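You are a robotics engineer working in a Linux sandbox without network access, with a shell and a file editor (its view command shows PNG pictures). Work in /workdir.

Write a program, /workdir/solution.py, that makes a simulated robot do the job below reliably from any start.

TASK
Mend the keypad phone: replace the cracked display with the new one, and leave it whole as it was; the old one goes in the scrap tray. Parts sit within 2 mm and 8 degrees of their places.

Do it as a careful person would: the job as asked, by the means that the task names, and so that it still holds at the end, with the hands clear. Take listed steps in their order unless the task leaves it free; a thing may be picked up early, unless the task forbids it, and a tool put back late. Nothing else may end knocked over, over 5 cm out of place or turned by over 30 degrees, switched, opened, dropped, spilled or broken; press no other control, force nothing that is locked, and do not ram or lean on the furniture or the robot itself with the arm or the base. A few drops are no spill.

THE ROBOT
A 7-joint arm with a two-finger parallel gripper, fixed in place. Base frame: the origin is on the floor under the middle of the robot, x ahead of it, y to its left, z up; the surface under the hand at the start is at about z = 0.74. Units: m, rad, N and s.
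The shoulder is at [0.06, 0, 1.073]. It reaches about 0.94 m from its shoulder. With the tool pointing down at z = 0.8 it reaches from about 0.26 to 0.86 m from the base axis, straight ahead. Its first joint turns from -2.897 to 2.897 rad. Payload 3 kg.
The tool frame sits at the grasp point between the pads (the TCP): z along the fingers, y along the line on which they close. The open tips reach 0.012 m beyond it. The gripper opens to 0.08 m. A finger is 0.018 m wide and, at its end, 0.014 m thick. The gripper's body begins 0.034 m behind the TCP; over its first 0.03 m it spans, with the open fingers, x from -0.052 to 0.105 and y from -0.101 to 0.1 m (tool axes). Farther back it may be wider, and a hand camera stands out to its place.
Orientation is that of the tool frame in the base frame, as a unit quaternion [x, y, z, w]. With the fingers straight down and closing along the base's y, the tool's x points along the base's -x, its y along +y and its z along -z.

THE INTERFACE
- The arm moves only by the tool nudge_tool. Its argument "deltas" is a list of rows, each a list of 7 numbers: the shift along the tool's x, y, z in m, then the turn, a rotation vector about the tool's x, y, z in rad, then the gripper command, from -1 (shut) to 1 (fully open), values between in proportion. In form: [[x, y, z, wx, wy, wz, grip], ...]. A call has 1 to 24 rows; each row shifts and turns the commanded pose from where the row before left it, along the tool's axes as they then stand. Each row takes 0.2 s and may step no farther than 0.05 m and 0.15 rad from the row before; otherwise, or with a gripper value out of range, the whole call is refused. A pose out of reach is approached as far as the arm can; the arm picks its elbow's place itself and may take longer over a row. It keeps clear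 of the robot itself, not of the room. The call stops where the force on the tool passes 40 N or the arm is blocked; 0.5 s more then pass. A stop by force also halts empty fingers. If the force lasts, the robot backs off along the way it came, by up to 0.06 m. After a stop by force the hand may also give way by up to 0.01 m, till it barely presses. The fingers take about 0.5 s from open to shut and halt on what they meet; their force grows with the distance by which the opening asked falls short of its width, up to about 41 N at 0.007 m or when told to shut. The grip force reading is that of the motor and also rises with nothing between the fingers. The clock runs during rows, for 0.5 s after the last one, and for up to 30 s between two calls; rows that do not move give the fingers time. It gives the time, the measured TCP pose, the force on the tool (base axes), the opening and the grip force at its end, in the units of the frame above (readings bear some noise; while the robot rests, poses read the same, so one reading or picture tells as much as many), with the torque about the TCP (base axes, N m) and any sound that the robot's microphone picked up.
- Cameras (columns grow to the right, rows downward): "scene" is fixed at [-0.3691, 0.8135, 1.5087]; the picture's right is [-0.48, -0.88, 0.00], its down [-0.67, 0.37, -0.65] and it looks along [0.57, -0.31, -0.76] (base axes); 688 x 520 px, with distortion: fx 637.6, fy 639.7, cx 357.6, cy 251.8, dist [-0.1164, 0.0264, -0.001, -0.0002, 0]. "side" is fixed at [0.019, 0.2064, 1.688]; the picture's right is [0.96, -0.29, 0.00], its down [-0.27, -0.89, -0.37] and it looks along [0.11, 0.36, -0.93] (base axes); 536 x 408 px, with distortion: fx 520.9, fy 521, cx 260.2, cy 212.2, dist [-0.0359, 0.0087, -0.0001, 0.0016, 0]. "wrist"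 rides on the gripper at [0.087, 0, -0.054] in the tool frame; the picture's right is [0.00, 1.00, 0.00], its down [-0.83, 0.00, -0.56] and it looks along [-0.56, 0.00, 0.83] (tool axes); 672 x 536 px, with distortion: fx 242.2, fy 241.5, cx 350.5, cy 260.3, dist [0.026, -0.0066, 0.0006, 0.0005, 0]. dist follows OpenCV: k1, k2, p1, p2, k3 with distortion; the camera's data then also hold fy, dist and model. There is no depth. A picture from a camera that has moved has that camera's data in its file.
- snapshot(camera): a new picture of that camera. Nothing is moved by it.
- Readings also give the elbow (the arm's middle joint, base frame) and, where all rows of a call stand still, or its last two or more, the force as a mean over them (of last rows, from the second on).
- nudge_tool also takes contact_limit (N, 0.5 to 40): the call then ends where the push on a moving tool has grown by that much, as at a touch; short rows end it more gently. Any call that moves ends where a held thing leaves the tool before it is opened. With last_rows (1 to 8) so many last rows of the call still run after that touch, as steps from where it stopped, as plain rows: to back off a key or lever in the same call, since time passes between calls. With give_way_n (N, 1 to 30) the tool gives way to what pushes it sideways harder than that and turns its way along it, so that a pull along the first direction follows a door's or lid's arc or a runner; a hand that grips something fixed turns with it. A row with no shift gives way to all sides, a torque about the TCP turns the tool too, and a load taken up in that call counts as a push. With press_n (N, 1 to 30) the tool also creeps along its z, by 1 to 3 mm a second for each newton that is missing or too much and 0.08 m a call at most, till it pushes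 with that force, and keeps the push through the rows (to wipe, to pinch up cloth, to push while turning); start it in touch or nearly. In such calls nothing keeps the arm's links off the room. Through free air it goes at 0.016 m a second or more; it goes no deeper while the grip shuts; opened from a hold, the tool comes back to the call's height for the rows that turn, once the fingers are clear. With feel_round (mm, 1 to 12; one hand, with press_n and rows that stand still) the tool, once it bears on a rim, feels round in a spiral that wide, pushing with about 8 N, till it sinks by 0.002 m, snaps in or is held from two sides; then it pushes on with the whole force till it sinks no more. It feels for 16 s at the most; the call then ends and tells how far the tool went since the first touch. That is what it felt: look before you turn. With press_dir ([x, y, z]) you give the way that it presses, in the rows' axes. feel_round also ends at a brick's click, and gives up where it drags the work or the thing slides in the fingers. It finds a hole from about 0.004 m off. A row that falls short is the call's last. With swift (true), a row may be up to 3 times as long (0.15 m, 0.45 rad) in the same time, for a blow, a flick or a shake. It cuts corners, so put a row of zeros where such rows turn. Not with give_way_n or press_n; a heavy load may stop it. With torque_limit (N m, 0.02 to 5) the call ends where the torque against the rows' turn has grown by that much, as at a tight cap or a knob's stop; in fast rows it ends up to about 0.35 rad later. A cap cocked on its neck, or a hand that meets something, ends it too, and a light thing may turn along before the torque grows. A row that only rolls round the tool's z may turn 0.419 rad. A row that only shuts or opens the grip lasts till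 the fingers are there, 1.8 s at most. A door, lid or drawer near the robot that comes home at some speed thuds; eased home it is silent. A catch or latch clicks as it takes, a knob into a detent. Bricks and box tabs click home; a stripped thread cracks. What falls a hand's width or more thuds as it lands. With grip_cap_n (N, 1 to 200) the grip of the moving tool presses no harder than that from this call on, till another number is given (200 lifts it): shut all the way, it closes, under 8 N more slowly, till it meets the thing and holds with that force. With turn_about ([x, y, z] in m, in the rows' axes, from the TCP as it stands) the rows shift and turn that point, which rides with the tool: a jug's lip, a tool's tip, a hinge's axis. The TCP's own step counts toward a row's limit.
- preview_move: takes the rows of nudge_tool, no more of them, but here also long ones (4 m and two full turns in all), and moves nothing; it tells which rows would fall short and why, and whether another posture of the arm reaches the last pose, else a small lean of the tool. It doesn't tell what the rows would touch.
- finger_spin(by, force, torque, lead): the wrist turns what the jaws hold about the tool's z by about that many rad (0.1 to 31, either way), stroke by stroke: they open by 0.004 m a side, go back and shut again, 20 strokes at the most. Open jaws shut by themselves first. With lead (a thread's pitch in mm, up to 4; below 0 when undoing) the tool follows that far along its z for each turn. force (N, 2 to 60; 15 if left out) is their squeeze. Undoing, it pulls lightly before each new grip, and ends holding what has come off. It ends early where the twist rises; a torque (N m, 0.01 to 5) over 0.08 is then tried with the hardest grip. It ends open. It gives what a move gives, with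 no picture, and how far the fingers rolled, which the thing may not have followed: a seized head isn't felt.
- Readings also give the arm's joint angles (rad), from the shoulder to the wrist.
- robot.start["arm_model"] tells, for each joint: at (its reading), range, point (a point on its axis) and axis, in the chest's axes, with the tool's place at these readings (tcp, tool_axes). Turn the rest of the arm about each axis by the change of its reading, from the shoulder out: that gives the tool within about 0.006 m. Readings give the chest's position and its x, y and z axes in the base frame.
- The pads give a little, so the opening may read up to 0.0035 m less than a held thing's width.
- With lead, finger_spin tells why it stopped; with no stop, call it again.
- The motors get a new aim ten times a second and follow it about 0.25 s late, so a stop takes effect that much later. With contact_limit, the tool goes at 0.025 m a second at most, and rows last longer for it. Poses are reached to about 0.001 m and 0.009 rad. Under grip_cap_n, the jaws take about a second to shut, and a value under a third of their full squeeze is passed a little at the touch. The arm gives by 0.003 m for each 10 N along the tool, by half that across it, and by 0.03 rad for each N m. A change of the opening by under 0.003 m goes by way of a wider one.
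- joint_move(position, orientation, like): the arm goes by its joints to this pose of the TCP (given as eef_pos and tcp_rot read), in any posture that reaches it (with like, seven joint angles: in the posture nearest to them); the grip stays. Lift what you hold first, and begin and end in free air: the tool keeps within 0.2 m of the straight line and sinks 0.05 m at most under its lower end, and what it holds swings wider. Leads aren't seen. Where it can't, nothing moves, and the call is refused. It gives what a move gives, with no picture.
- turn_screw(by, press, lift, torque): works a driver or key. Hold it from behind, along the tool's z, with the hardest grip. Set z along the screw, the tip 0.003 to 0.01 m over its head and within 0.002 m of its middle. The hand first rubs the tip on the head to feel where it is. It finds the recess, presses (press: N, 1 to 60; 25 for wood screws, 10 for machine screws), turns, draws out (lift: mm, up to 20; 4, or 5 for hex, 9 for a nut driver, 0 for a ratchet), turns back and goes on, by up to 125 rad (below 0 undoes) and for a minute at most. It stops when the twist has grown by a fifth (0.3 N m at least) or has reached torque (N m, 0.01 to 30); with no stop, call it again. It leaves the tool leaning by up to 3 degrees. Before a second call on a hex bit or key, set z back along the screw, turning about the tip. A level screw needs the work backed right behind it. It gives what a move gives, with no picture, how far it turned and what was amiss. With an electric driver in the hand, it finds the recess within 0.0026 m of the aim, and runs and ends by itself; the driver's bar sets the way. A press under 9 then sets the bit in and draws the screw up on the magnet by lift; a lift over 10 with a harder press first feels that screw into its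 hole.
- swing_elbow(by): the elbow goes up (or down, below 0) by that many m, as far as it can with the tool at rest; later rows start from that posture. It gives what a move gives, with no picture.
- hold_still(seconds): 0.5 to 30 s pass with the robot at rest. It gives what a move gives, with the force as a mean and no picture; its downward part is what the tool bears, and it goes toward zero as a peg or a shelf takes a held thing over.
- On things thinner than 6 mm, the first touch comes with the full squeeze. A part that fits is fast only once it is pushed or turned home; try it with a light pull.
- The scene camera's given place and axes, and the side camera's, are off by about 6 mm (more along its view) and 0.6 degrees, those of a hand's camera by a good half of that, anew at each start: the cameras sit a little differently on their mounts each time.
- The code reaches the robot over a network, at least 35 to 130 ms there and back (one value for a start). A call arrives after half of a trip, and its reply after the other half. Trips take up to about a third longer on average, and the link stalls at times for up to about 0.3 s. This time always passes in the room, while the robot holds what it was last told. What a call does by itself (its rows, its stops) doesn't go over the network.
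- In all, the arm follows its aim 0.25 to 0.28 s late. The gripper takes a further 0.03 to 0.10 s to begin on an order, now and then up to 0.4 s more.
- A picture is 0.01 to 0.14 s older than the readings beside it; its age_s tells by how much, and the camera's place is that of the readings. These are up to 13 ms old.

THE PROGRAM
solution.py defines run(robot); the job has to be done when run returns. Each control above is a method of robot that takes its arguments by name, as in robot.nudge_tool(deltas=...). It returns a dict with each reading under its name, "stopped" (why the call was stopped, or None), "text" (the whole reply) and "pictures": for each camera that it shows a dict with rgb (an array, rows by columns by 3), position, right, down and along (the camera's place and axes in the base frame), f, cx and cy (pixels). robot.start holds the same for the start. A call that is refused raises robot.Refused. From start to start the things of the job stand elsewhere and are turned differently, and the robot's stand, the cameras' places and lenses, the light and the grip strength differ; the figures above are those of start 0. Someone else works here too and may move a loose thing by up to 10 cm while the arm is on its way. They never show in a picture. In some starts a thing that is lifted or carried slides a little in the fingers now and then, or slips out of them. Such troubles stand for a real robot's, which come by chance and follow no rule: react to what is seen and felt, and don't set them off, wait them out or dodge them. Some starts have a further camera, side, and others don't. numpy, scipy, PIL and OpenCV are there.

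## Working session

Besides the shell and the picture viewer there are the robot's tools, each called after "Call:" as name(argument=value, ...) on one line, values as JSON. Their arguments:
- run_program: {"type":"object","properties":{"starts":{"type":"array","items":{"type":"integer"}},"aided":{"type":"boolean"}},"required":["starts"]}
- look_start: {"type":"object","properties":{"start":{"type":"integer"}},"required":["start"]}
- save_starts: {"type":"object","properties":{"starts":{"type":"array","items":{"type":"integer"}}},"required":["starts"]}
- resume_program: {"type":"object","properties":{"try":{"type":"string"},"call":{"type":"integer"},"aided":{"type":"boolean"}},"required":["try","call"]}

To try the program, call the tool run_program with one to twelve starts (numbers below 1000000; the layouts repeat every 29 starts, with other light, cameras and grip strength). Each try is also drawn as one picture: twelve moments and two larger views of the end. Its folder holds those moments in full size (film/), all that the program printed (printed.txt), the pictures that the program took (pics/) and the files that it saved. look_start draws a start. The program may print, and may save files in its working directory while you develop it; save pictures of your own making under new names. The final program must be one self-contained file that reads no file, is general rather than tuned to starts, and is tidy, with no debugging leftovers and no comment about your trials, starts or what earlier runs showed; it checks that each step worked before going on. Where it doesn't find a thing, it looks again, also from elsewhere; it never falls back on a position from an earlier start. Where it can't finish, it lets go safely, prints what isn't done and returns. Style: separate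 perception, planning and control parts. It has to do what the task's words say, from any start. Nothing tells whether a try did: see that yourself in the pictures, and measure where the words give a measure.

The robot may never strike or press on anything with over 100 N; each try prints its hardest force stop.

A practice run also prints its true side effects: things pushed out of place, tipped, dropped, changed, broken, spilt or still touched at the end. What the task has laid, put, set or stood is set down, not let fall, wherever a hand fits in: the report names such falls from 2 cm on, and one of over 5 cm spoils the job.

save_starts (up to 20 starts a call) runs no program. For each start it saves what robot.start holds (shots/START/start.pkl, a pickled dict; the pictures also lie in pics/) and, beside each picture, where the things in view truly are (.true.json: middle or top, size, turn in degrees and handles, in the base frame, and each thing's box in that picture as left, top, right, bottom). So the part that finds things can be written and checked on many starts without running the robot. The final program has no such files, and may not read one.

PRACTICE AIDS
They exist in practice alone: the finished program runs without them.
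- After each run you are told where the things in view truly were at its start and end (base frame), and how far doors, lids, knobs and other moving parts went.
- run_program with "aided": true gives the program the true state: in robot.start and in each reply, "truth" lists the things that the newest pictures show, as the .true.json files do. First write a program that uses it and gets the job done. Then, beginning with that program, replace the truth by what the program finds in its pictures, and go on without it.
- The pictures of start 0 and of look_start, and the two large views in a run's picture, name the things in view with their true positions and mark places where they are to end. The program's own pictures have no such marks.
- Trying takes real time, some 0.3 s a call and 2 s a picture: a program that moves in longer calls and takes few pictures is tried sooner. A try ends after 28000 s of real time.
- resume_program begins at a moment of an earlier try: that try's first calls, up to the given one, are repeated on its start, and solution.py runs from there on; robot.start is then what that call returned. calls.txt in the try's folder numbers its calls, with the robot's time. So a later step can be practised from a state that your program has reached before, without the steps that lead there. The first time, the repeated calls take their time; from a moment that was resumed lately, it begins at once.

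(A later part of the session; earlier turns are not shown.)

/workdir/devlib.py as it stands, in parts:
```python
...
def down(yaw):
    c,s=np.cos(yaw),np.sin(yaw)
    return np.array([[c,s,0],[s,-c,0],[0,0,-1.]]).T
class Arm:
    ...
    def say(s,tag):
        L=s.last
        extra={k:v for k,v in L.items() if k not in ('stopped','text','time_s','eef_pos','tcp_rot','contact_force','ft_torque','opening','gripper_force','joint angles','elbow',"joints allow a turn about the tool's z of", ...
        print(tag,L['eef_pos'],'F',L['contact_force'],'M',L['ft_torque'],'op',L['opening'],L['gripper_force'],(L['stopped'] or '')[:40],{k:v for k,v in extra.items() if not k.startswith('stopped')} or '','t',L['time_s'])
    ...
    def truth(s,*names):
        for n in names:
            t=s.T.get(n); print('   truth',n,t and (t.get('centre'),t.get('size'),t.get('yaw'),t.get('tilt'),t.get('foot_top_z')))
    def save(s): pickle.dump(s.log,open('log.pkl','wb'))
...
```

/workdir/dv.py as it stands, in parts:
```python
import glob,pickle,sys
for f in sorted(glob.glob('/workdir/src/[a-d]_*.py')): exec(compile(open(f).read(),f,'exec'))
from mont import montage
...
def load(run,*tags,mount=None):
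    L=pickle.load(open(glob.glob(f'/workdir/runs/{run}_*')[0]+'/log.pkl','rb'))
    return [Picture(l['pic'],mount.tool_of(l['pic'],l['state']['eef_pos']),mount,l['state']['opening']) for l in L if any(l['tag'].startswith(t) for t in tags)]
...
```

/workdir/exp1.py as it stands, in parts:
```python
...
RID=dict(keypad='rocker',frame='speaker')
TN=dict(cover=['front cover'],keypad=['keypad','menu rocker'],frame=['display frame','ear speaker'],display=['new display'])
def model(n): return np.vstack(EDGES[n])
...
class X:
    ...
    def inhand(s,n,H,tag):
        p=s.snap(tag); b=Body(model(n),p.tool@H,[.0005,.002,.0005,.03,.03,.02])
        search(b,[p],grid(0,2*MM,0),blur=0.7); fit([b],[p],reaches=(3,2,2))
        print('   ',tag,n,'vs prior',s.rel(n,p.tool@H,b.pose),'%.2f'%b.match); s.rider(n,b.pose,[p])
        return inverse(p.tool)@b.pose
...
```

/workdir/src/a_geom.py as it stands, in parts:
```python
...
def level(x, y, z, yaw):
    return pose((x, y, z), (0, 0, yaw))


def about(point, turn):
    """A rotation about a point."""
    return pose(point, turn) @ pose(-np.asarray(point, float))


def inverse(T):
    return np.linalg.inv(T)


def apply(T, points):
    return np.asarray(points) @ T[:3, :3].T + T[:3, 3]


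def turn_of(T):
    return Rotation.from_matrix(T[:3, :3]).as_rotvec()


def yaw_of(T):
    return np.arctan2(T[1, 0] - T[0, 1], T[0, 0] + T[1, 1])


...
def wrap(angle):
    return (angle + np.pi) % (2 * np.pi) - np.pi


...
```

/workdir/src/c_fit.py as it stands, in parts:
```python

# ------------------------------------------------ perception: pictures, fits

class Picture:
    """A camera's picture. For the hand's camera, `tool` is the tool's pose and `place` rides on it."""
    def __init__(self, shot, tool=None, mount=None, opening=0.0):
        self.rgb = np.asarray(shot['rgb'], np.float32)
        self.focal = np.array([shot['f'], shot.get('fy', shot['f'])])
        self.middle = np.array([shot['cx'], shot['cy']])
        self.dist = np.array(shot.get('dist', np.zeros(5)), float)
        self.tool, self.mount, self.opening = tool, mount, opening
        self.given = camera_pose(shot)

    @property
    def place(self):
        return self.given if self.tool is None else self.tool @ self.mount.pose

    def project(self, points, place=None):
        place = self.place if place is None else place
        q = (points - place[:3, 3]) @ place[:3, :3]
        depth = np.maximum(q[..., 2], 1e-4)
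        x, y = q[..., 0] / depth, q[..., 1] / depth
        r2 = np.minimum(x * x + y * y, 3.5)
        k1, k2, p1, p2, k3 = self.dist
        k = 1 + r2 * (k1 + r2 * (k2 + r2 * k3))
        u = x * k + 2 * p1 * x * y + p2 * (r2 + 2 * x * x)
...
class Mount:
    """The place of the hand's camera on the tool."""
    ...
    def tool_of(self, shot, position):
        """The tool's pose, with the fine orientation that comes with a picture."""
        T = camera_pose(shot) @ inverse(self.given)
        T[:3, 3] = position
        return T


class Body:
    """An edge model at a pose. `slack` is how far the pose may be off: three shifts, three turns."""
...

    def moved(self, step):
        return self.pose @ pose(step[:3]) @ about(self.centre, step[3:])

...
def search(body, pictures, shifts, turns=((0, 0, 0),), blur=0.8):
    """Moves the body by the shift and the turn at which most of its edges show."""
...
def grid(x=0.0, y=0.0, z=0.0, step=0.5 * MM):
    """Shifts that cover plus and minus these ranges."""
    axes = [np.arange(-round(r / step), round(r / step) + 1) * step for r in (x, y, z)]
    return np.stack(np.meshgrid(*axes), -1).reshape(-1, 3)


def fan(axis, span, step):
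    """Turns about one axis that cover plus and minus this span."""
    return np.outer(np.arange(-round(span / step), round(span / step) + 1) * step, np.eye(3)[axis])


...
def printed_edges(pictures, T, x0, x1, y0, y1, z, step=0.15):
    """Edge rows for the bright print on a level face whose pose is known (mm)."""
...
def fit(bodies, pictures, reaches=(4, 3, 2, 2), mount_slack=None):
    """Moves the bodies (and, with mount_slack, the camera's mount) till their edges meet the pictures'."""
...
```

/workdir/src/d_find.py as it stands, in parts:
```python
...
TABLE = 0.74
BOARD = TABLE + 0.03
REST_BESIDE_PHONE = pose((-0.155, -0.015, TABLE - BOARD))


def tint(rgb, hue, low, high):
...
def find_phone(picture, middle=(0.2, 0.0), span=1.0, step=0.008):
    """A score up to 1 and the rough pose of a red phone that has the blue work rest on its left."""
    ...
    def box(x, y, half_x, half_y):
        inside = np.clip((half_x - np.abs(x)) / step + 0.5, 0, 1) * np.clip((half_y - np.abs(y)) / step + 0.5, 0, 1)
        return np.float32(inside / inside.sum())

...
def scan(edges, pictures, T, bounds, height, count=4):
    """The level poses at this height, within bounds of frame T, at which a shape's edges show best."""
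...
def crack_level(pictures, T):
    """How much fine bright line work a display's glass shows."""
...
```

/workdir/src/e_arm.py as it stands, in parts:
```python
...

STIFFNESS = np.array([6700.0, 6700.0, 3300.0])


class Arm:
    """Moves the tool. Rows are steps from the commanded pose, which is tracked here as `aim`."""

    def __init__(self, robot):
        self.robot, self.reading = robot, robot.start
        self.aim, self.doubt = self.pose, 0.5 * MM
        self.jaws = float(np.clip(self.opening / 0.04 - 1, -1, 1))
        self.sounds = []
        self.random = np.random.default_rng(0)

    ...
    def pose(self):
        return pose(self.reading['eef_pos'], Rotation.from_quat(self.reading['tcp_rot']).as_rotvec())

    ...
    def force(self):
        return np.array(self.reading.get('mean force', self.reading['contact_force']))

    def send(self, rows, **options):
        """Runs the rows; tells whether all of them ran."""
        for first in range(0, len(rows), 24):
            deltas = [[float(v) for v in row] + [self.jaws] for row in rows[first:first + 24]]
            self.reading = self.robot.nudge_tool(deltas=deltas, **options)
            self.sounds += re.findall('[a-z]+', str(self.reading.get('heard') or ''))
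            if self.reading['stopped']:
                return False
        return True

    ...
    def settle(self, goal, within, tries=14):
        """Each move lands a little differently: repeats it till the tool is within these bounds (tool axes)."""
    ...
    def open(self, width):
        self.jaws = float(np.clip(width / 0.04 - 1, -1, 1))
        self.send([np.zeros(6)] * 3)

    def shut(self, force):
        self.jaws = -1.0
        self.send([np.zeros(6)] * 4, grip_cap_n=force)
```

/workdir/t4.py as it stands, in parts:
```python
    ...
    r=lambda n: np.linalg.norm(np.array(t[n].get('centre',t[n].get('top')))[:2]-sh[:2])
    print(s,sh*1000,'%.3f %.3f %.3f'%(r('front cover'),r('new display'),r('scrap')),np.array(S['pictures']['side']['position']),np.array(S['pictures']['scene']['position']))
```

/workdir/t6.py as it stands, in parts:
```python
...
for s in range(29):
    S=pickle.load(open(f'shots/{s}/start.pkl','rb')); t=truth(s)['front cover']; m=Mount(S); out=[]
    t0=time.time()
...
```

```bash
cd /workdir; git mv 2>/dev/null; mv src/e_arm.py src/g_arm.py
cat >> src/d_find.py <<'E'


class Vision:
    """Works out poses from the pictures of the hand's camera."""

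    def __init__(self, start):
        self.mount = Mount(start)
        self.shapes = {name: np.vstack(rows) for name, rows in EDGES.items()}
        self.shapes['phone'] = np.vstack([self.shapes['cover'], self.shapes['rocker']])

    def picture(self, camera, shot, reading):
        if camera != 'wrist':
            return Picture(shot)
        return Picture(shot, self.mount.tool_of(shot, reading['eef_pos']), self.mount, reading['opening'])

    def place_phone(self, picture, rough):
        """The phone's pose to a few mm, from one picture from above; None if it is not there."""
        score, T = find_phone(picture, rough[:2, 3], span=0.4, step=0.005)
        if score < 0.5:
            return None
        phone = Body(self.shapes['phone'], T, (0.005, 0.005, 0.003, 0, 0, 0.05))
        search(phone, [picture], grid(0.012, 0.012, step=MM), fan(2, 6 * DEG, DEG), blur=1.2)
        fit([phone], [picture], reaches=(3, 2, 2))
        return phone.pose if phone.match > 0.5 else None

    def calibrate(self, pictures, rough):
        """Fits the camera's mount, the phone and the work rest together; learns the print of the keys."""
        self.mount.pose = self.mount.given.copy()
        phone = Body(self.shapes['phone'], rough, (0.01, 0.01, 0.005, 0.001, 0.001, 0.05))
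        rest = Body(self.shapes['rest'], rough @ REST_BESIDE_PHONE, (0.01, 0.01, 0.005, 0.001, 0.001, 0.05))
        fit([phone, rest], pictures, (12, 8, 6, 4, 3, 2, 2), mount_slack=[0.005] * 3 + [0.01] * 3)
        if phone.match < 0.7 or rest.match < 0.4:
            return None
        digits = printed_edges(pictures, phone.pose, -17, 17, -50, -20, 8.7)
        self.shapes['keypad'] = np.vstack(EDGES['keypad'] + [digits])
        return [level(*body.pose[:3, 3], yaw_of(body.pose)) for body in (phone, rest)]

    def locate(self, shape, pictures, guess):
        """The shape fitted to close pictures, starting near a guess."""
        trials = []
        for shifts, turns in ((grid(1.5 * MM, 2 * MM), fan(2, 0, 1)),
                              (grid(6 * MM, 6 * MM, 3 * MM, step=MM), fan(2, 12 * DEG, 3 * DEG))):
            body = Body(self.shapes[shape], guess, (0.003, 0.003, 0.002, 0.08, 0.08, 0.08))
            search(body, pictures, shifts, turns)
            fit([body], pictures, reaches=(3, 2, 2))
            trials.append(body)
            if body.match > 0.85:
                break
        return max(trials, key=lambda body: body.match)

    def locate_held(self, shape, picture, hold):
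        """The shape fitted between the fingers, where it can only have slid along the pads or turned on them."""
        trials = []
        for shifts, turns in ((grid(0, 2 * MM), fan(0, 0, 1)),
                              (grid(0, 10 * MM, 4 * MM), fan(0, 21 * DEG, 3 * DEG))):
            body = Body(self.shapes[shape], picture.tool @ hold, (0.0005, 0.002, 0.0006, 0.03, 0.03, 0.02))
            search(body, [picture], shifts, turns, blur=0.7)
            fit([body], [picture], reaches=(3, 2, 2))
            trials.append(body)
            if body.match > 0.8:
                break
        return max(trials, key=lambda body: body.match)

    def candidates(self, shape, pictures, phone, heights):
        """Poses on the bench at which the shape may lie, the likeliest first."""
        bodies = []
        for height in heights:
            for T in scan(self.shapes[shape], pictures, phone, BENCH, height):
                bodies.append(Body(self.shapes[shape], T, (0.005, 0.005, 0.005, 0.08, 0.08, 0.15)))
                fit(bodies[-1:], pictures)
        kept = []
        for body in sorted(bodies, key=lambda body: -body.match):
            if body.match > 0.45 and all(np.linalg.norm(body.middle - other.middle) > 0.008 for other in kept):
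                kept.append(body)
        return kept
E
python - <<'E'
p='src/d_find.py'; s=open(p).read()
s=s.replace("REST_BESIDE_PHONE = pose((-0.155, -0.015, TABLE - BOARD))\n","REST_BESIDE_PHONE = pose((-0.155, -0.015, TABLE - BOARD))\nBENCH = ((-0.3, 0.4), (-0.25, 0.17))\n")
open(p,'w').write(s)
p='src/c_fit.py'; s=open(p).read()
s=s.replace('''    def moved(self, step):''','''    @property
    def middle(self):
        return apply(self.pose, self.centre)

    def moved(self, step):''')
open(p,'w').write(s)
E
cat > src/f_plan.py <<'E'


# ------------------------------------------------------------------ planning

DOWN = np.array([[0, -1, 0, 0], [-1, 0, 0, 0], [0, 0, -1, 0], [0, 0, 0, 1.0]])
SHOULDER = np.array([0.06, 0.0, 1.073])
WRIST_REACH = 0.708
FINGERTIP = 12.35 * MM
CARRY_FOOT = BOARD + 0.016
LOOK_HEIGHT = BOARD + 0.045
REST_TOP, PEDESTAL_TOP, TRAY_FLOOR = 0.005, 0.013, 0.004


class Part:
    """How a part is held and seated; sizes in mm, in the phone's frame.

    box: width, length, y of the middle, foot. grip: y of the fingers, height of their tips.
    corner: the corner that is tucked in first. snaps: it fits over its seat and latches.
    aside: where its middle is laid on the work rest.
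    """

    def __init__(self, shape, box, grip, corner, squeeze=20, press=6, snaps=False, aside=None):
        self.shape, self.corner, self.squeeze, self.press, self.snaps = shape, corner, squeeze, press, snaps
        self.width, self.length = box[0] * MM, box[1] * MM
        self.middle = np.array([0, box[2], box[3]]) * MM
        self.grip = pose((0, grip[0] * MM, grip[1] * MM + FINGERTIP)) @ DOWN
        self.aside = None if aside is None else pose(np.multiply(aside, (MM, MM, 1)) - self.middle)

    def corner_at(self, sx, sy):
        return self.middle + (sx * self.width / 2, sy * self.length / 2, 0)

    def lowest(self, T):
        return min(apply(T, self.corner_at(sx, sy))[2] for sx in (-1, 1) for sy in (-1, 1))

    def offset(self, A, B):
        """The shift of the middle and the turn that lead from pose A to pose B, in A's axes."""
        D = inverse(A) @ B
        return apply(D, self.middle) - self.middle, turn_of(D)


PARTS = {
    'cover': Part('cover', (50, 116, 0, 0), (0, 1.55), (1, 1), 35, 12, True, (35, 55, PEDESTAL_TOP)),
    'keypad': Part('keypad', (40, 48.8, -27.5, 0), (-27.5, 2.85), (1, -1), aside=(-40, 92, PEDESTAL_TOP)),
    'rocker': Part('rocker', (14.8, 11.7, -11.5, 5), (-11.5, 8.9), (1, -1), 10, 3, aside=(35, -60, PEDESTAL_TOP)),
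    'frame': Part('frame', (39.4, 46, 22, 0), (22, 1.55), (1, 1), 20, 12, True, (0, -95, REST_TOP)),
    'speaker': Part('speaker', (16, 8, 49.5, 2), (55.5, 3.6), (1, -1), 10, 3, aside=(-40, -60, PEDESTAL_TOP)),
    'old display': Part('display', (36, 42, 21.5, 0), (21.5, 1.85), (1, 1)),
    'new display': Part('display', (36, 42, 21.5, 0), (21.5, 1.85), (1, 1)),
}
RIDERS = {'keypad': 'rocker', 'frame': 'speaker'}
BUILD = ('new display', 'frame', 'speaker', 'keypad', 'rocker', 'cover')


def raised(T, by):
    return pose((0, 0, by)) @ T


def at_height(T, z):
    return raised(T, z - T[2, 3])


def bearing(position):
    return np.arctan2(position[1] - SHOULDER[1], position[0] - SHOULDER[0])


def heading_of(tool):
    """Where the hand's camera points, counted from the way to the robot, within the wrist's range."""
    return wrap(np.arctan2(tool[1, 0], tool[0, 0]) - bearing(tool[:3, 3]) - 1.25 * np.pi) + 0.25 * np.pi


def tool_at(position, heading, lean=0.0):
    """The tool pointing down with this heading, its wrist leant towards the robot."""
    return level(*position, bearing(position)) @ pose(turn=(0, -lean, 0)) @ level(0, 0, 0, heading - np.pi / 2) @ DOWN


def lean_needed(position):
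    """The least lean at which the arm reaches this position."""
    out, up = np.linalg.norm(position[:2] - SHOULDER[:2]), position[2] - SHOULDER[2]
    for lean in np.arange(0, 0.7, 0.01):
        s, c = np.sin(lean), np.cos(lean)
        if np.hypot(out - 0.207 * s - 0.088 * c, up + 0.207 * c - 0.088 * s) <= WRIST_REACH:
            break
    return lean


def within_reach(tool, limit=0.775):
    out = tool[:2, 3] - SHOULDER[:2]
    return pose((*out * min(0.0, limit / np.linalg.norm(out) - 1), 0)) @ tool


def route(start, goal, floor):
    """Waypoints from start to goal that cross no lower than the floor and turn the wrist the way it can go."""
    first, last = (at_height(T, max(T[2, 3], floor)) for T in (start, goal))
    points = [first] if start[2, 3] < floor - MM else []
    if abs(heading_of(last) - heading_of(first)) > 2.5:
        points.append(tool_at((first[:3, 3] + last[:3, 3]) / 2, (heading_of(first) + heading_of(last)) / 2))
    return points + ([last] if goal[2, 3] < floor - MM else []) + [goal]


def search_views():
    """Poses high over the places where a bench may stand."""
    return [tool_at(SHOULDER + (0.42 * np.cos(way), 0.42 * np.sin(way), 0.03), 0.0) for way in (0.8, 1.6, 0, -0.8, -1.6)]


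def first_view(phone):
    return within_reach(phone @ pose((-0.05, -0.07, 0.17)) @ DOWN)


def calibration_views(phone, eye):
    """Poses from which the camera (at `eye` on the tool) looks at the phone from many sides."""
    target, views = apply(phone, (-0.005, -0.01, 0)), []
    for heading, lean in ((-1.0, 0.35), (-0.6, 0), (0.3, 0), (0.9, 0.35), (1.5, 0), (2.2, 0), (2.3, 0.5)):
        tool = tool_at(target + (0, 0, 0.088), heading, lean)
        camera = tool @ eye
        spot = camera[:3, 3] + camera[:3, 2] * (target[2] - camera[2, 3]) / camera[2, 2]
        views.append(within_reach(pose(target - spot) @ tool))
    return views


def overviews(phone):
    """Sets of poses that each show the whole bench."""
    sets = [[(-0.16, -0.1, 0.12, 0), (0.02, -0.1, 0.12, 0), (0.19, -0.1, 0.12, 0)],
            [(-0.12, -0.02, 0.15, -0.7), (-0.1, -0.03, 0.15, 0.7), (0.13, -0.03, 0.15, -0.7), (0.15, -0.02, 0.15, 0.7)]]
    return [[within_reach(phone @ level(*view) @ DOWN) for view in views] for views in sets]


def close_views(part, T):
    """Two poses just over a part, from which it shows between the fingers."""
    grip = T @ part.grip
    position = np.r_[grip[:2, 3], max(LOOK_HEIGHT, grip[2, 3] + 0.03)]
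    if lean_needed(position) > 0:
        return [tool_at(position, np.pi + turn, lean_needed(position)) for turn in (-0.35, 0.2)]
    heading = np.clip(heading_of(grip), -1.3, 2.6)
    return [within_reach(tool_at(position, heading + turn) @ pose((-0.012, 0, 0))) for turn in (-0.5, 0.5)]


def in_tray(tray, points, margin):
    return np.all(np.abs(apply(inverse(tray), points)[..., :2]) <= np.array([0.052, 0.047]) - margin)


def over_tray(tray, part, hold, phone):
    """The tool's pose at which the held part meets the tray's floor, leaning only if the tray is far off."""
    middle = apply(tray, (0, 0, TRAY_FLOOR + 0.016))
    inward = level(0, 0, 0, bearing(middle))[:3, 0] * -MM
    outline = np.array([(sx * x, sy * y, 0.01) for sx in (-1, 1) for sy in (-1, 1)
                        for x, y in ((0.009, part.width / 2 + 0.019), (part.length / 2, part.width / 2))])
    plans = []
    for shift in range(0, 26, 2):
        position = middle + shift * inward
        lean = lean_needed(position)
        tool = tool_at(position, np.pi, lean) if lean > 0 else level(*position, yaw_of(phone)) @ DOWN
        if shift == 0 or in_tray(tray, apply(tool, outline), 0.005):
            plans.append((lean, shift, tool))
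    tool = min(plans, key=lambda plan: plan[:2])[2]
    return raised(tool, tray[2, 3] + TRAY_FLOOR - part.lowest(tool @ hold))


def tuck_poses(part, seat, corner):
    """The part's poses for seating it: one corner low and clear of the seat's walls, pushed against
    them, laid flat, and home."""
    sx, sy = corner
    toward = np.array([sx, sy, 0.0]) * (-1 if part.snaps else 1)
    long = part.length > 0.1
    tilt = about(part.corner_at(sx, sy), (-sy * (1 if long else 2) * DEG, sx * 2 * DEG, 0))
    clear, pushed = (seat @ pose(toward * by * MM) for by in (-1.0 if long else -1.5, 0.8))
    return clear @ tilt, pushed @ tilt, pushed, seat
E
cat > src/h_hand.py <<'E'


# ----------------------------------------------------------- control: the hand

class Hand:
    """Takes, carries, lays down and seats parts. `hold` is the held part's pose in the tool's frame."""

    def __init__(self, arm):
        self.arm, self.part, self.hold = arm, None, None

    @property
    def held_pose(self):
        return self.arm.pose @ self.hold

    @property
    def holding(self):
        return self.part is not None and self.arm.opening > self.part.width - 0.004

    def move(self, *goals, **options):
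        """A move with the part in the fingers; tells whether it got there unstopped."""
        arrived = self.arm.move(*goals, **options)
        if not self.holding:
            raise Mishap('it slipped out of the fingers')
        return arrived

    def travel(self, goal, rest=1):
        """Goes to the goal over the top of all that is on the bench."""
        if self.part is None:
            arrived = self.arm.move(*route(self.arm.aim, goal, LOOK_HEIGHT - 0.005), rest=rest)
        else:
            floor = max(self.carry_height(tool) for tool in (self.arm.aim, goal))
            arrived = self.move(*route(self.arm.aim, goal, floor), step=0.025, rest=rest)
        if not arrived:
            raise Mishap('the arm was stopped on its way')

    def carry_height(self, tool):
        return tool[2, 3] + CARRY_FOOT - self.part.lowest(tool @ self.hold)

    def grasp(self, part, T):
        arm, grip = self.arm, T @ part.grip
        arm.open(part.width + 0.006)
        self.travel(raised(grip, 0.012))
        if not arm.move(grip, step=0.003, contact_limit=4):
            raise Mishap('something is in the way of the fingers')
        arm.settle(grip, (1.2 * MM, 0.3 * MM, 0.4 * MM))
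        arm.shut(4)
        if not -1.5 * MM < arm.opening - part.width < 1.0 * MM:
            raise Mishap('the fingers did not close on its sides')
        arm.shut(part.squeeze)
        miss = (inverse(arm.pose) @ grip)[:3, 3]
        self.part, self.hold = part, pose(miss * (1, 0, 1)) @ inverse(part.grip)

    def lift(self):
        self.move(raised(self.arm.aim, 0.006), step=0.001)
        self.move(at_height(self.arm.aim, max(self.carry_height(self.arm.aim), self.arm.aim[2, 3])), step=0.006, rest=2)

    def lay(self, goal):
        """Lowers the tool to this pose or till the part touches, and lets go; gives the part's pose."""
        self.travel(raised(goal, 0.012))
        if self.move(raised(goal, 0.003), step=0.002, contact_limit=2):
            if self.move(raised(goal, -0.004), step=0.0007, contact_limit=2, rest=0):
                self.move(at_height(goal, TABLE + FINGERTIP - 0.002), step=0.001, contact_limit=2, rest=0)
        return self.release()

    def tuck(self, seat, corner):
        """Seats the part by feel; tells whether it went down to its seat and, if it has to, latched."""
        arm, part = self.arm, self.part
        clear, pushed, flat, home = (T @ inverse(self.hold) for T in tuck_poses(part, seat, corner))
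        light = min(2.5, part.press / 2)
        self.travel(raised(clear, 0.008))
        self.move(raised(clear, 0.005))
        arm.settle(raised(clear, 0.005), (0.6 * MM, 0.6 * MM, MM))
        arm.latched = False
        self.move(raised(clear, -0.003), step=0.0006, contact_limit=1.5, rest=0)
        self.move(arm.aim, rest=3, press_n=light)
        self.slide([pushed], light, step=0.0006, rest=3)
        self.slide([flat], light, turn=0.008, rest=4)
        self.slide([home], part.press, step=0.0004, rest=6)
        if not self.is_down(seat):
            ring = [home @ pose((0.8 * MM * np.cos(a), 0.8 * MM * np.sin(a), 0), (0, 0, 0.01 * np.sin(2 * a)))
                    for a in np.arange(8) * np.pi / 4]
            self.slide(ring + [home], light, step=0.0005, rest=2)
            self.slide([home], part.press, rest=6)
        return self.is_down(seat)

    def slide(self, goals, push, **options):
        """Goes through the goals sideways while pressing down."""
        self.move(*(at_height(goal, self.arm.aim[2, 3]) for goal in goals), press_n=push, **options)

    def is_down(self, seat):
        return self.arm.latched if self.part.snaps else self.part.offset(seat, self.held_pose)[0][2] < 0.7 * MM

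    def release(self):
        """Eases off, opens and rises; gives the pose at which the part was left."""
        arm, T = self.arm, self.held_pose
        if arm.force[2] > 2:
            arm.move(raised(arm.aim, (arm.force[2] - 1) / STIFFNESS[2]))
        arm.open(self.part.width + 0.006)
        self.part = None
        self.withdraw()
        return T

    def withdraw(self):
        self.arm.move(at_height(self.arm.aim, max(self.arm.aim[2, 3], LOOK_HEIGHT - 0.005)), step=0.012, rest=0)
E
cat > src/i_job.py <<'E'


# -------------------------------------------------------------------- the job

class Job:
    """Takes the phone apart, scraps the old display and builds the phone up again, looking after each step."""

    def __init__(self, robot):
        self.robot, self.arm, self.vision = robot, Arm(robot), Vision(robot.start)
        self.hand = Hand(self.arm)
        self.phone = self.rest = self.tray = None
        self.pictures = []
        self.places = {}
        self.homes = {}
        self.riding = dict(RIDERS)
        self.done = []

    # Looking

    def snapshot(self, camera='wrist'):
        shot = self.robot.snapshot(camera=camera)['pictures'][camera]
        return self.vision.picture(camera, shot, self.arm.reading)

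    def look_from(self, views):
        self.pictures = []
        for view in views:
            self.hand.travel(view, rest=2)
            self.pictures.append(self.snapshot())
        return self.pictures

    def glimpses(self):
        """Pictures of the room: those of the start, then new ones from other places."""
        start = self.robot.start
        yield [self.vision.picture(camera, shot, start) for camera, shot in start['pictures'].items()]
        for view in search_views():
            self.arm.move(*route(self.arm.aim, view, view[2, 3]), rest=2)
            yield [self.snapshot(camera) for camera in start['pictures']]

    def find_bench(self):
        for pictures in self.glimpses():
            score, rough = max((find_phone(picture) for picture in pictures), key=lambda found: found[0])
            if score < 0.45:
                continue
            view = first_view(rough)
            self.arm.move(*route(self.arm.aim, view, max(1.0, self.arm.aim[2, 3])), rest=2)
            picture = self.snapshot()
            rough = self.vision.place_phone(picture, rough)
            if rough is None:
                continue
            views = calibration_views(rough, self.vision.mount.pose)
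            found = self.vision.calibrate([picture] + self.look_from(views), rough)
            if found:
                self.phone, self.rest = found
                self.places = {name: self.phone for name in PARTS if name != 'new display'}
                return
        raise Stuck('the phone is not to be seen')

    def find_tray(self):
        for views in overviews(self.phone):
            for body in self.vision.candidates('tray', self.look_from(views), self.phone, [self.rest[2, 3]]):
                if body.match > 0.55:
                    self.tray = level(*body.pose[:2, 3], self.rest[2, 3], yaw_of(body.pose))
                    return
        raise Stuck('the scrap tray is not to be seen')

    def is_right_one(self, name, T):
        return PARTS[name].shape != 'display' or (crack_level(self.pictures, T) > 6) == (name == 'old display')

    def guesses(self, name):
        """Where the overview just taken shows the part."""
        part = PARTS[name]
        heights = self.rest[2, 3] + np.array([0.003, PEDESTAL_TOP, 0.03]) - part.middle[2]
        bodies = self.vision.candidates(part.shape, self.pictures, self.phone, heights)
        return [body.pose for body in bodies if self.is_right_one(name, body.pose)][:3]

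    def inspect(self, name, guess):
        """Looks closely where the part is thought to be; tells whether it is there."""
        body = self.vision.locate(PARTS[name].shape, self.look_from(close_views(PARTS[name], guess)), guess)
        if body.match < 0.65 or not self.is_right_one(name, body.pose):
            return False
        self.places[name] = body.pose
        return True

    def find(self, name):
        if name in self.places and self.inspect(name, self.places[name]):
            return self.places[name]
        for views in overviews(self.phone):
            self.look_from(views)
            if any(self.inspect(name, guess) for guess in self.guesses(name)):
                return self.places[name]
        raise Stuck(f'the {name} is not to be seen')

    def look_at_held(self):
        """Measures how the part sits in the fingers."""
        picture = self.snapshot()
        body = self.vision.locate_held(self.hand.part.shape, picture, self.hand.hold)
        if body.match < 0.55:
            raise Mishap('it does not show between the fingers')
        self.hand.hold = inverse(picture.tool) @ body.pose

    # Steps

    def take(self, name):
        """Lifts a part from where it was just seen."""
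        part = PARTS[name]
        self.hand.grasp(part, self.places[name])
        self.hand.lift()
        self.look_at_held()

    def leave(self, name, T):
        self.places[name] = T
        if name in self.riding:
            self.places[self.riding[name]] = T

    def is_near(self, name, T, shift, height, turn):
        moved, turned = PARTS[name].offset(T, self.places[name])
        return np.abs(moved[:2]).max() < shift and abs(moved[2]) < height and np.linalg.norm(turned) < turn

    def set_aside(self, name):
        part, spot = PARTS[name], self.rest @ PARTS[name].aside
        self.homes.setdefault(part.shape, self.find(name))
        if self.is_near(name, spot, 0.01, 0.002, 10 * DEG):
            return True
        self.take(name)
        self.leave(name, self.hand.lay(spot @ inverse(self.hand.hold)))
        return False

    def scrap(self, name):
        part, hand = PARTS[name], self.hand
        self.homes.setdefault(part.shape, self.find(name))
        if in_tray(self.tray, apply(self.places[name], part.middle), 0.012) and \
                apply(self.places[name], part.middle)[2] < self.tray[2, 3] + 0.01:
            return True
        self.take(name)
        for _ in range(3):
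            goal = over_tray(self.tray, part, hand.hold, self.phone)
            self.look_from([raised(goal, 0.06)])
            tray = self.vision.locate('tray', self.pictures, self.tray)
            if tray.match > 0.45 and np.linalg.norm(tray.pose[:2, 3] - self.tray[:2, 3]) < 0.004:
                self.look_at_held()
                self.leave(name, hand.lay(over_tray(self.tray, part, hand.hold, self.phone)))
                return False
            self.find_tray()
        raise Stuck('the scrap tray does not stay in its place')

    def is_home(self, name):
        part = PARTS[name]
        if name in RIDERS.values():
            return self.is_near(name, self.phone, 0.8 * MM, 0.8 * MM, 6 * DEG) and \
                abs(part.offset(self.phone, self.places[name])[1][1]) < 1.8 * DEG
        return self.is_near(name, self.homes[part.shape], 0.9 * MM, 0.45 * MM, 1.5 * DEG) and \
            (self.arm.latched or not part.snaps)

    def install(self, name):
        part, hand = PARTS[name], self.hand
        self.find(name)
        if self.is_home(name):
            return True
        self.take(name)
        sx, sy = part.corner
        for corner in ((sx, sy), (-sx, sy), (sx, sy)):
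            over = self.phone @ inverse(hand.hold)
            hand.travel(at_height(over, hand.carry_height(over)), rest=2)
            self.look_at_held()
            if hand.tuck(self.phone, corner):
                self.leave(name, hand.release())
                return False
            hand.lift()
        raise Mishap('it does not go into its seat')

    def recover(self, name):
        """Empties the hand after a mishap."""
        hand = self.hand
        if hand.holding:
            spot = self.rest @ (PARTS[name].aside if PARTS[name].aside is not None else SPARE_SPOT)
            self.leave(name, hand.lay(spot @ inverse(hand.hold)))
            return
        if hand.part is not None:
            self.leave(name, hand.held_pose)
            hand.part = None
        self.arm.open(min(0.08, max(self.arm.opening, PARTS[name].width) + 0.006))
        hand.withdraw()

    def carry_out(self, step, name, tries=7):
        """Repeats a step till its own look finds it done."""
        for _ in range(tries):
            try:
                if step(name):
                    self.done.append(name)
                    return
            except Mishap as mishap:
                print(f'The {name}: {mishap}; trying again.')
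                self.recover(name)
        raise Stuck(f'the {name} cannot be brought to its place')

    def mend(self):
        self.find_bench()
        self.find_tray()
        self.places.update({'new display': guess for guess in self.guesses('new display')[:1]})
        for name in ('cover', 'keypad', 'frame'):
            self.carry_out(self.set_aside, name)
        self.carry_out(self.scrap, 'old display')
        for name in BUILD:
            self.carry_out(self.install, name)

    def stand_back(self):
        self.hand.withdraw()
        if self.phone is not None:
            self.hand.travel(first_view(self.phone))


SPARE_SPOT = pose((-0.04, -0.045, REST_TOP))


def run(robot):
    job = Job(robot)
    try:
        job.mend()
        print('The phone is mended.')
    except (Stuck, Mishap, robot.Refused) as trouble:
        print(f'Not done: {trouble}.')
    job.stand_back()
E
python - <<'E'
p='src/g_arm.py'; s=open(p).read()
s=s.replace('''STIFFNESS = np.array([6700.0, 6700.0, 3300.0])
''','''STIFFNESS = np.array([6700.0, 6700.0, 3300.0])


class Mishap(Exception):
    """A step went wrong and can be tried again."""


class Stuck(Exception):
    """The job cannot go on."""
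''')
s=s.replace("        self.sounds = []\n","        self.latched = False\n")
s=s.replace("""            self.sounds += re.findall('[a-z]+', str(self.reading.get('heard') or ''))
""","""            for sound in re.findall('snap|pop', str(self.reading.get('heard'))):
                self.latched = sound == 'snap'
""")
open(p,'w').write(s)
E
cat > harness.py <<'E'
import glob,pickle,sys,time,traceback,os
for f in sorted(glob.glob(os.environ.get('SRC','/workdir/src')+'/[a-z]_*.py')): exec(compile(open(f).read(),f,'exec'))
np.set_printoptions(suppress=True,linewidth=200,precision=2)
def show(T): return np.r_[T[:3,3]*1000,turn_of(T)/DEG]
class Recorder:
    def __init__(s,robot,verbose=False):
        s.r=robot; s.start=robot.start; s.Refused=robot.Refused; s.last=robot.start; s.log=[]; s.tag=''; s.T={}; s.verbose=verbose; s.n=0; s.upd(robot.start)
    def upd(s,r):
        for t in r.get('truth') or []: s.T[t['name']]=t
    def snapshot(s,camera):
        r=s.r.snapshot(camera=camera); s.upd(r); s.n+=1
        pic=dict(r['pictures'][camera]); pic['rgb']=cv2.imencode('.png',np.asarray(pic['rgb']))[1]
        s.log.append(dict(tag=s.tag,n=s.n,cam=camera,pic=pic,state={k:v for k,v in s.last.items() if k not in('pictures','truth','text')},truth=r.get('truth')))
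        return r
    def __getattr__(s,name):
        f=getattr(s.r,name)
        def g(**k):
            r=f(**k); s.n+=1
            if 'eef_pos' in r:
                s.last=r
                if s.verbose or r.get('heard') or (r['stopped'] and 'changed by as much' not in r['stopped']): s.say(f"      #{s.n} {len(k.get('deltas',()))} { {a:b for a,b in k.items() if a!='deltas'} or ''}")
            return r
        return g
    def say(s,tag):
        L=s.last
        print(tag,np.array(L['eef_pos'])*1000,'F',L.get('mean force',L['contact_force']),'op',L['opening'],L['gripper_force'],(L['stopped'] or '')[:150],L.get('heard') or '','t',L['time_s'])
    def truth(s,*names):
        for n in names:
            t=s.T.get(n)
            if t: print('      truth',n,(t.get('centre'),t.get('yaw'),t.get('tilt'),t.get('foot_top_z')))
    def save(s): pickle.dump(s.log,open('log.pkl','wb'))
TN={'cover':'front cover','keypad':'keypad','rocker':'menu rocker','frame':'display frame','speaker':'ear speaker','old display':'cracked display','new display':'new display'}
def offs(part,A,B):
    a,b=part.offset(A,B); return np.r_[a*1000,b/DEG]
def spy(obj,name,after=None,before=None):
    f=getattr(obj,name)
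    def g(*a,**k):
        c=before(*a,**k) if before else None
        r=f(*a,**k)
        if after: after(r,c,*a,**k)
        return r
    setattr(obj,name,g)
def instrument(job,R):
    V,H,A=job.vision,job.hand,job.arm
    shape={p.shape:p for p in PARTS.values()}
    def st(kind):
        def f(name): R.tag=f'{kind} {name}'; print(f'== {kind} {name} #{R.n} t={R.last["time_s"]} pic {len(R.log)}')
        return f
    for k in ('set_aside','scrap','install','recover'): spy(job,k,before=st(k))
    spy(V,'place_phone',lambda r,c,*a: print('place_phone',None if r is None else show(r)))
    spy(V,'calibrate',lambda r,c,*a: print('calibrate',r and [show(T) for T in r],'mount',show(inverse(V.mount.given)@V.mount.pose),'digits',len(V.shapes['keypad'])))
    def loc(r,c,sh,pics,guess):
        p=shape.get(sh)
        if p is None: print('   locate',sh,show(r.pose),'m %.2f'%r.match); return
        o=offs(p,job.phone,r.pose); home=np.abs(o[:3]).max()<6
        print('   locate',sh,'vs phone' if home else 'vs guess',o if home else offs(p,guess,r.pose),'m %.2f'%r.match,'' if home else r.middle*1000, 'crack %.1f'%crack_level(pics,r.pose) if sh=='display' else '')
    spy(V,'locate',loc)
    spy(job,'inspect',lambda r,c,name,g: R.truth(TN[name]))
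    spy(V,'locate_held',lambda r,c,sh,p,hold: print('   held',sh,'vs prior',offs(shape[sh],p.tool@hold,r.pose),'m %.2f'%r.match,'op',A.opening))
    spy(V,'candidates',lambda r,c,sh,*a: print('   candidates',sh,[(round(b.match,2),np.round(b.middle*1000).tolist(),round(yaw_of(b.pose)/DEG)) for b in r[:4]]))
    spy(H,'grasp',lambda r,c,part,T: R.say(f'   grasp #{R.n} miss {show(inverse(T@part.grip)@A.pose)}'))
    spy(H,'slide',lambda r,c,*a,**k: print('      slide',offs(H.part,job.phone,H.held_pose),'F',A.force))
    spy(H,'tuck',lambda r,c,*a: print('   tuck',a[1],r,f'#{R.n}'))
    spy(H,'lay',lambda r,c,goal: print('   lay',show(r),'miss',show(inverse(goal)@r@inverse(H.hold)),f'#{R.n}'))
def dev_run(robot,body=None):
    R=Recorder(robot); job=Job(R); instrument(job,R); t=time.time()
    try:
        try:
            (body or Job.mend)(job); print('MENDED')
        except (Stuck,Mishap,robot.Refused) as e: print('NOT DONE',repr(e))
        job.stand_back()
    except Exception: traceback.print_exc(file=sys.stdout)
    finally:
        R.save(); pickle.dump(dict(phone=job.phone,rest=job.rest,tray=job.tray,places=job.places,homes=job.homes,mount=job.vision.mount.pose,given=job.vision.mount.given,shapes=job.vision.shapes),open('state.pkl','wb'))
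        print('calls',R.n,'pics',len(R.log),'sim',R.last['time_s'],'real %.0f'%(time.time()-t))
E
cat > solution.py <<'E'
import sys; sys.path.insert(0,'/workdir')
from harness import *
def run(robot): dev_run(robot)
E
cat > t8.py <<'E'
from harness import *
S=pickle.load(open('shots/23/start.pkl','rb')); m=Mount(S)
ph=level(0.57,0.55,0.77,0)
print('heading start',heading_of(pose(S['eef_pos'],Rotation.from_quat(S['tcp_rot']).as_rotvec())),S['joint angles'][-1])
for v in calibration_views(ph,m.pose): print(v[:3,3]*1000-[570,550,0],v[:3,2],(v@m.pose)[:3,3]*1000-[570,550,0],heading_of(v))
p=PARTS['old display']
for tr in (level(0.692,0.601,0.74,-146*DEG),level(0.675,0.605,0.74,0),level(0.6,0.56,0.74,0.3)):
    g=over_tray(tr,p,inverse(p.grip),ph); print(g[:3,3],g[:3,2],g[:3,0],heading_of(g))
E
python t8.py
```

```text
heading start -1.4193192406899038 1.395
[-42.6  -31.84 858.  ] [ 0.23  0.25 -0.94] [-138.74  -26.64  892.47] -1.0460256293299115
[-13.91 -12.75 858.  ] [ 0.  0. -1.] [-99.13 -30.78 911.6 ] -0.6063292214848506
[ -8.38 -18.69 858.  ] [ 0.  0. -1.] [-47.23 -96.65 911.6 ] 0.304738813408326
[-24.33 -49.   858.  ] [ 0.23  0.25 -0.94] [ -22.66 -146.28  889.54] 0.9481606087176369
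[  1.87 -16.3  858.  ] [ 0.  0. -1.] [ 60.46 -80.76 911.6 ] 1.5126072234247046
[  4.31 -10.39 858.  ] [ 0.  0. -1.] [ 90.65 -21.95 911.6 ] 2.2094870266285813
[-22.9  -43.68 858.  ] [ 0.33  0.35 -0.88] [ 41.8  -70.46 932.54] 2.2499045008016774
[0.67 0.58 0.76] [ 0.26  0.25 -0.93] [0.68 0.64 0.36] 3.141592653589793
[0.66 0.59 0.76] [ 0.25  0.25 -0.94] [0.67 0.66 0.35] 3.141592653589793
[0.6  0.56 0.76] [ 0.  0. -1.] [ 0. -1.  0.] 0.7672183483244703
```

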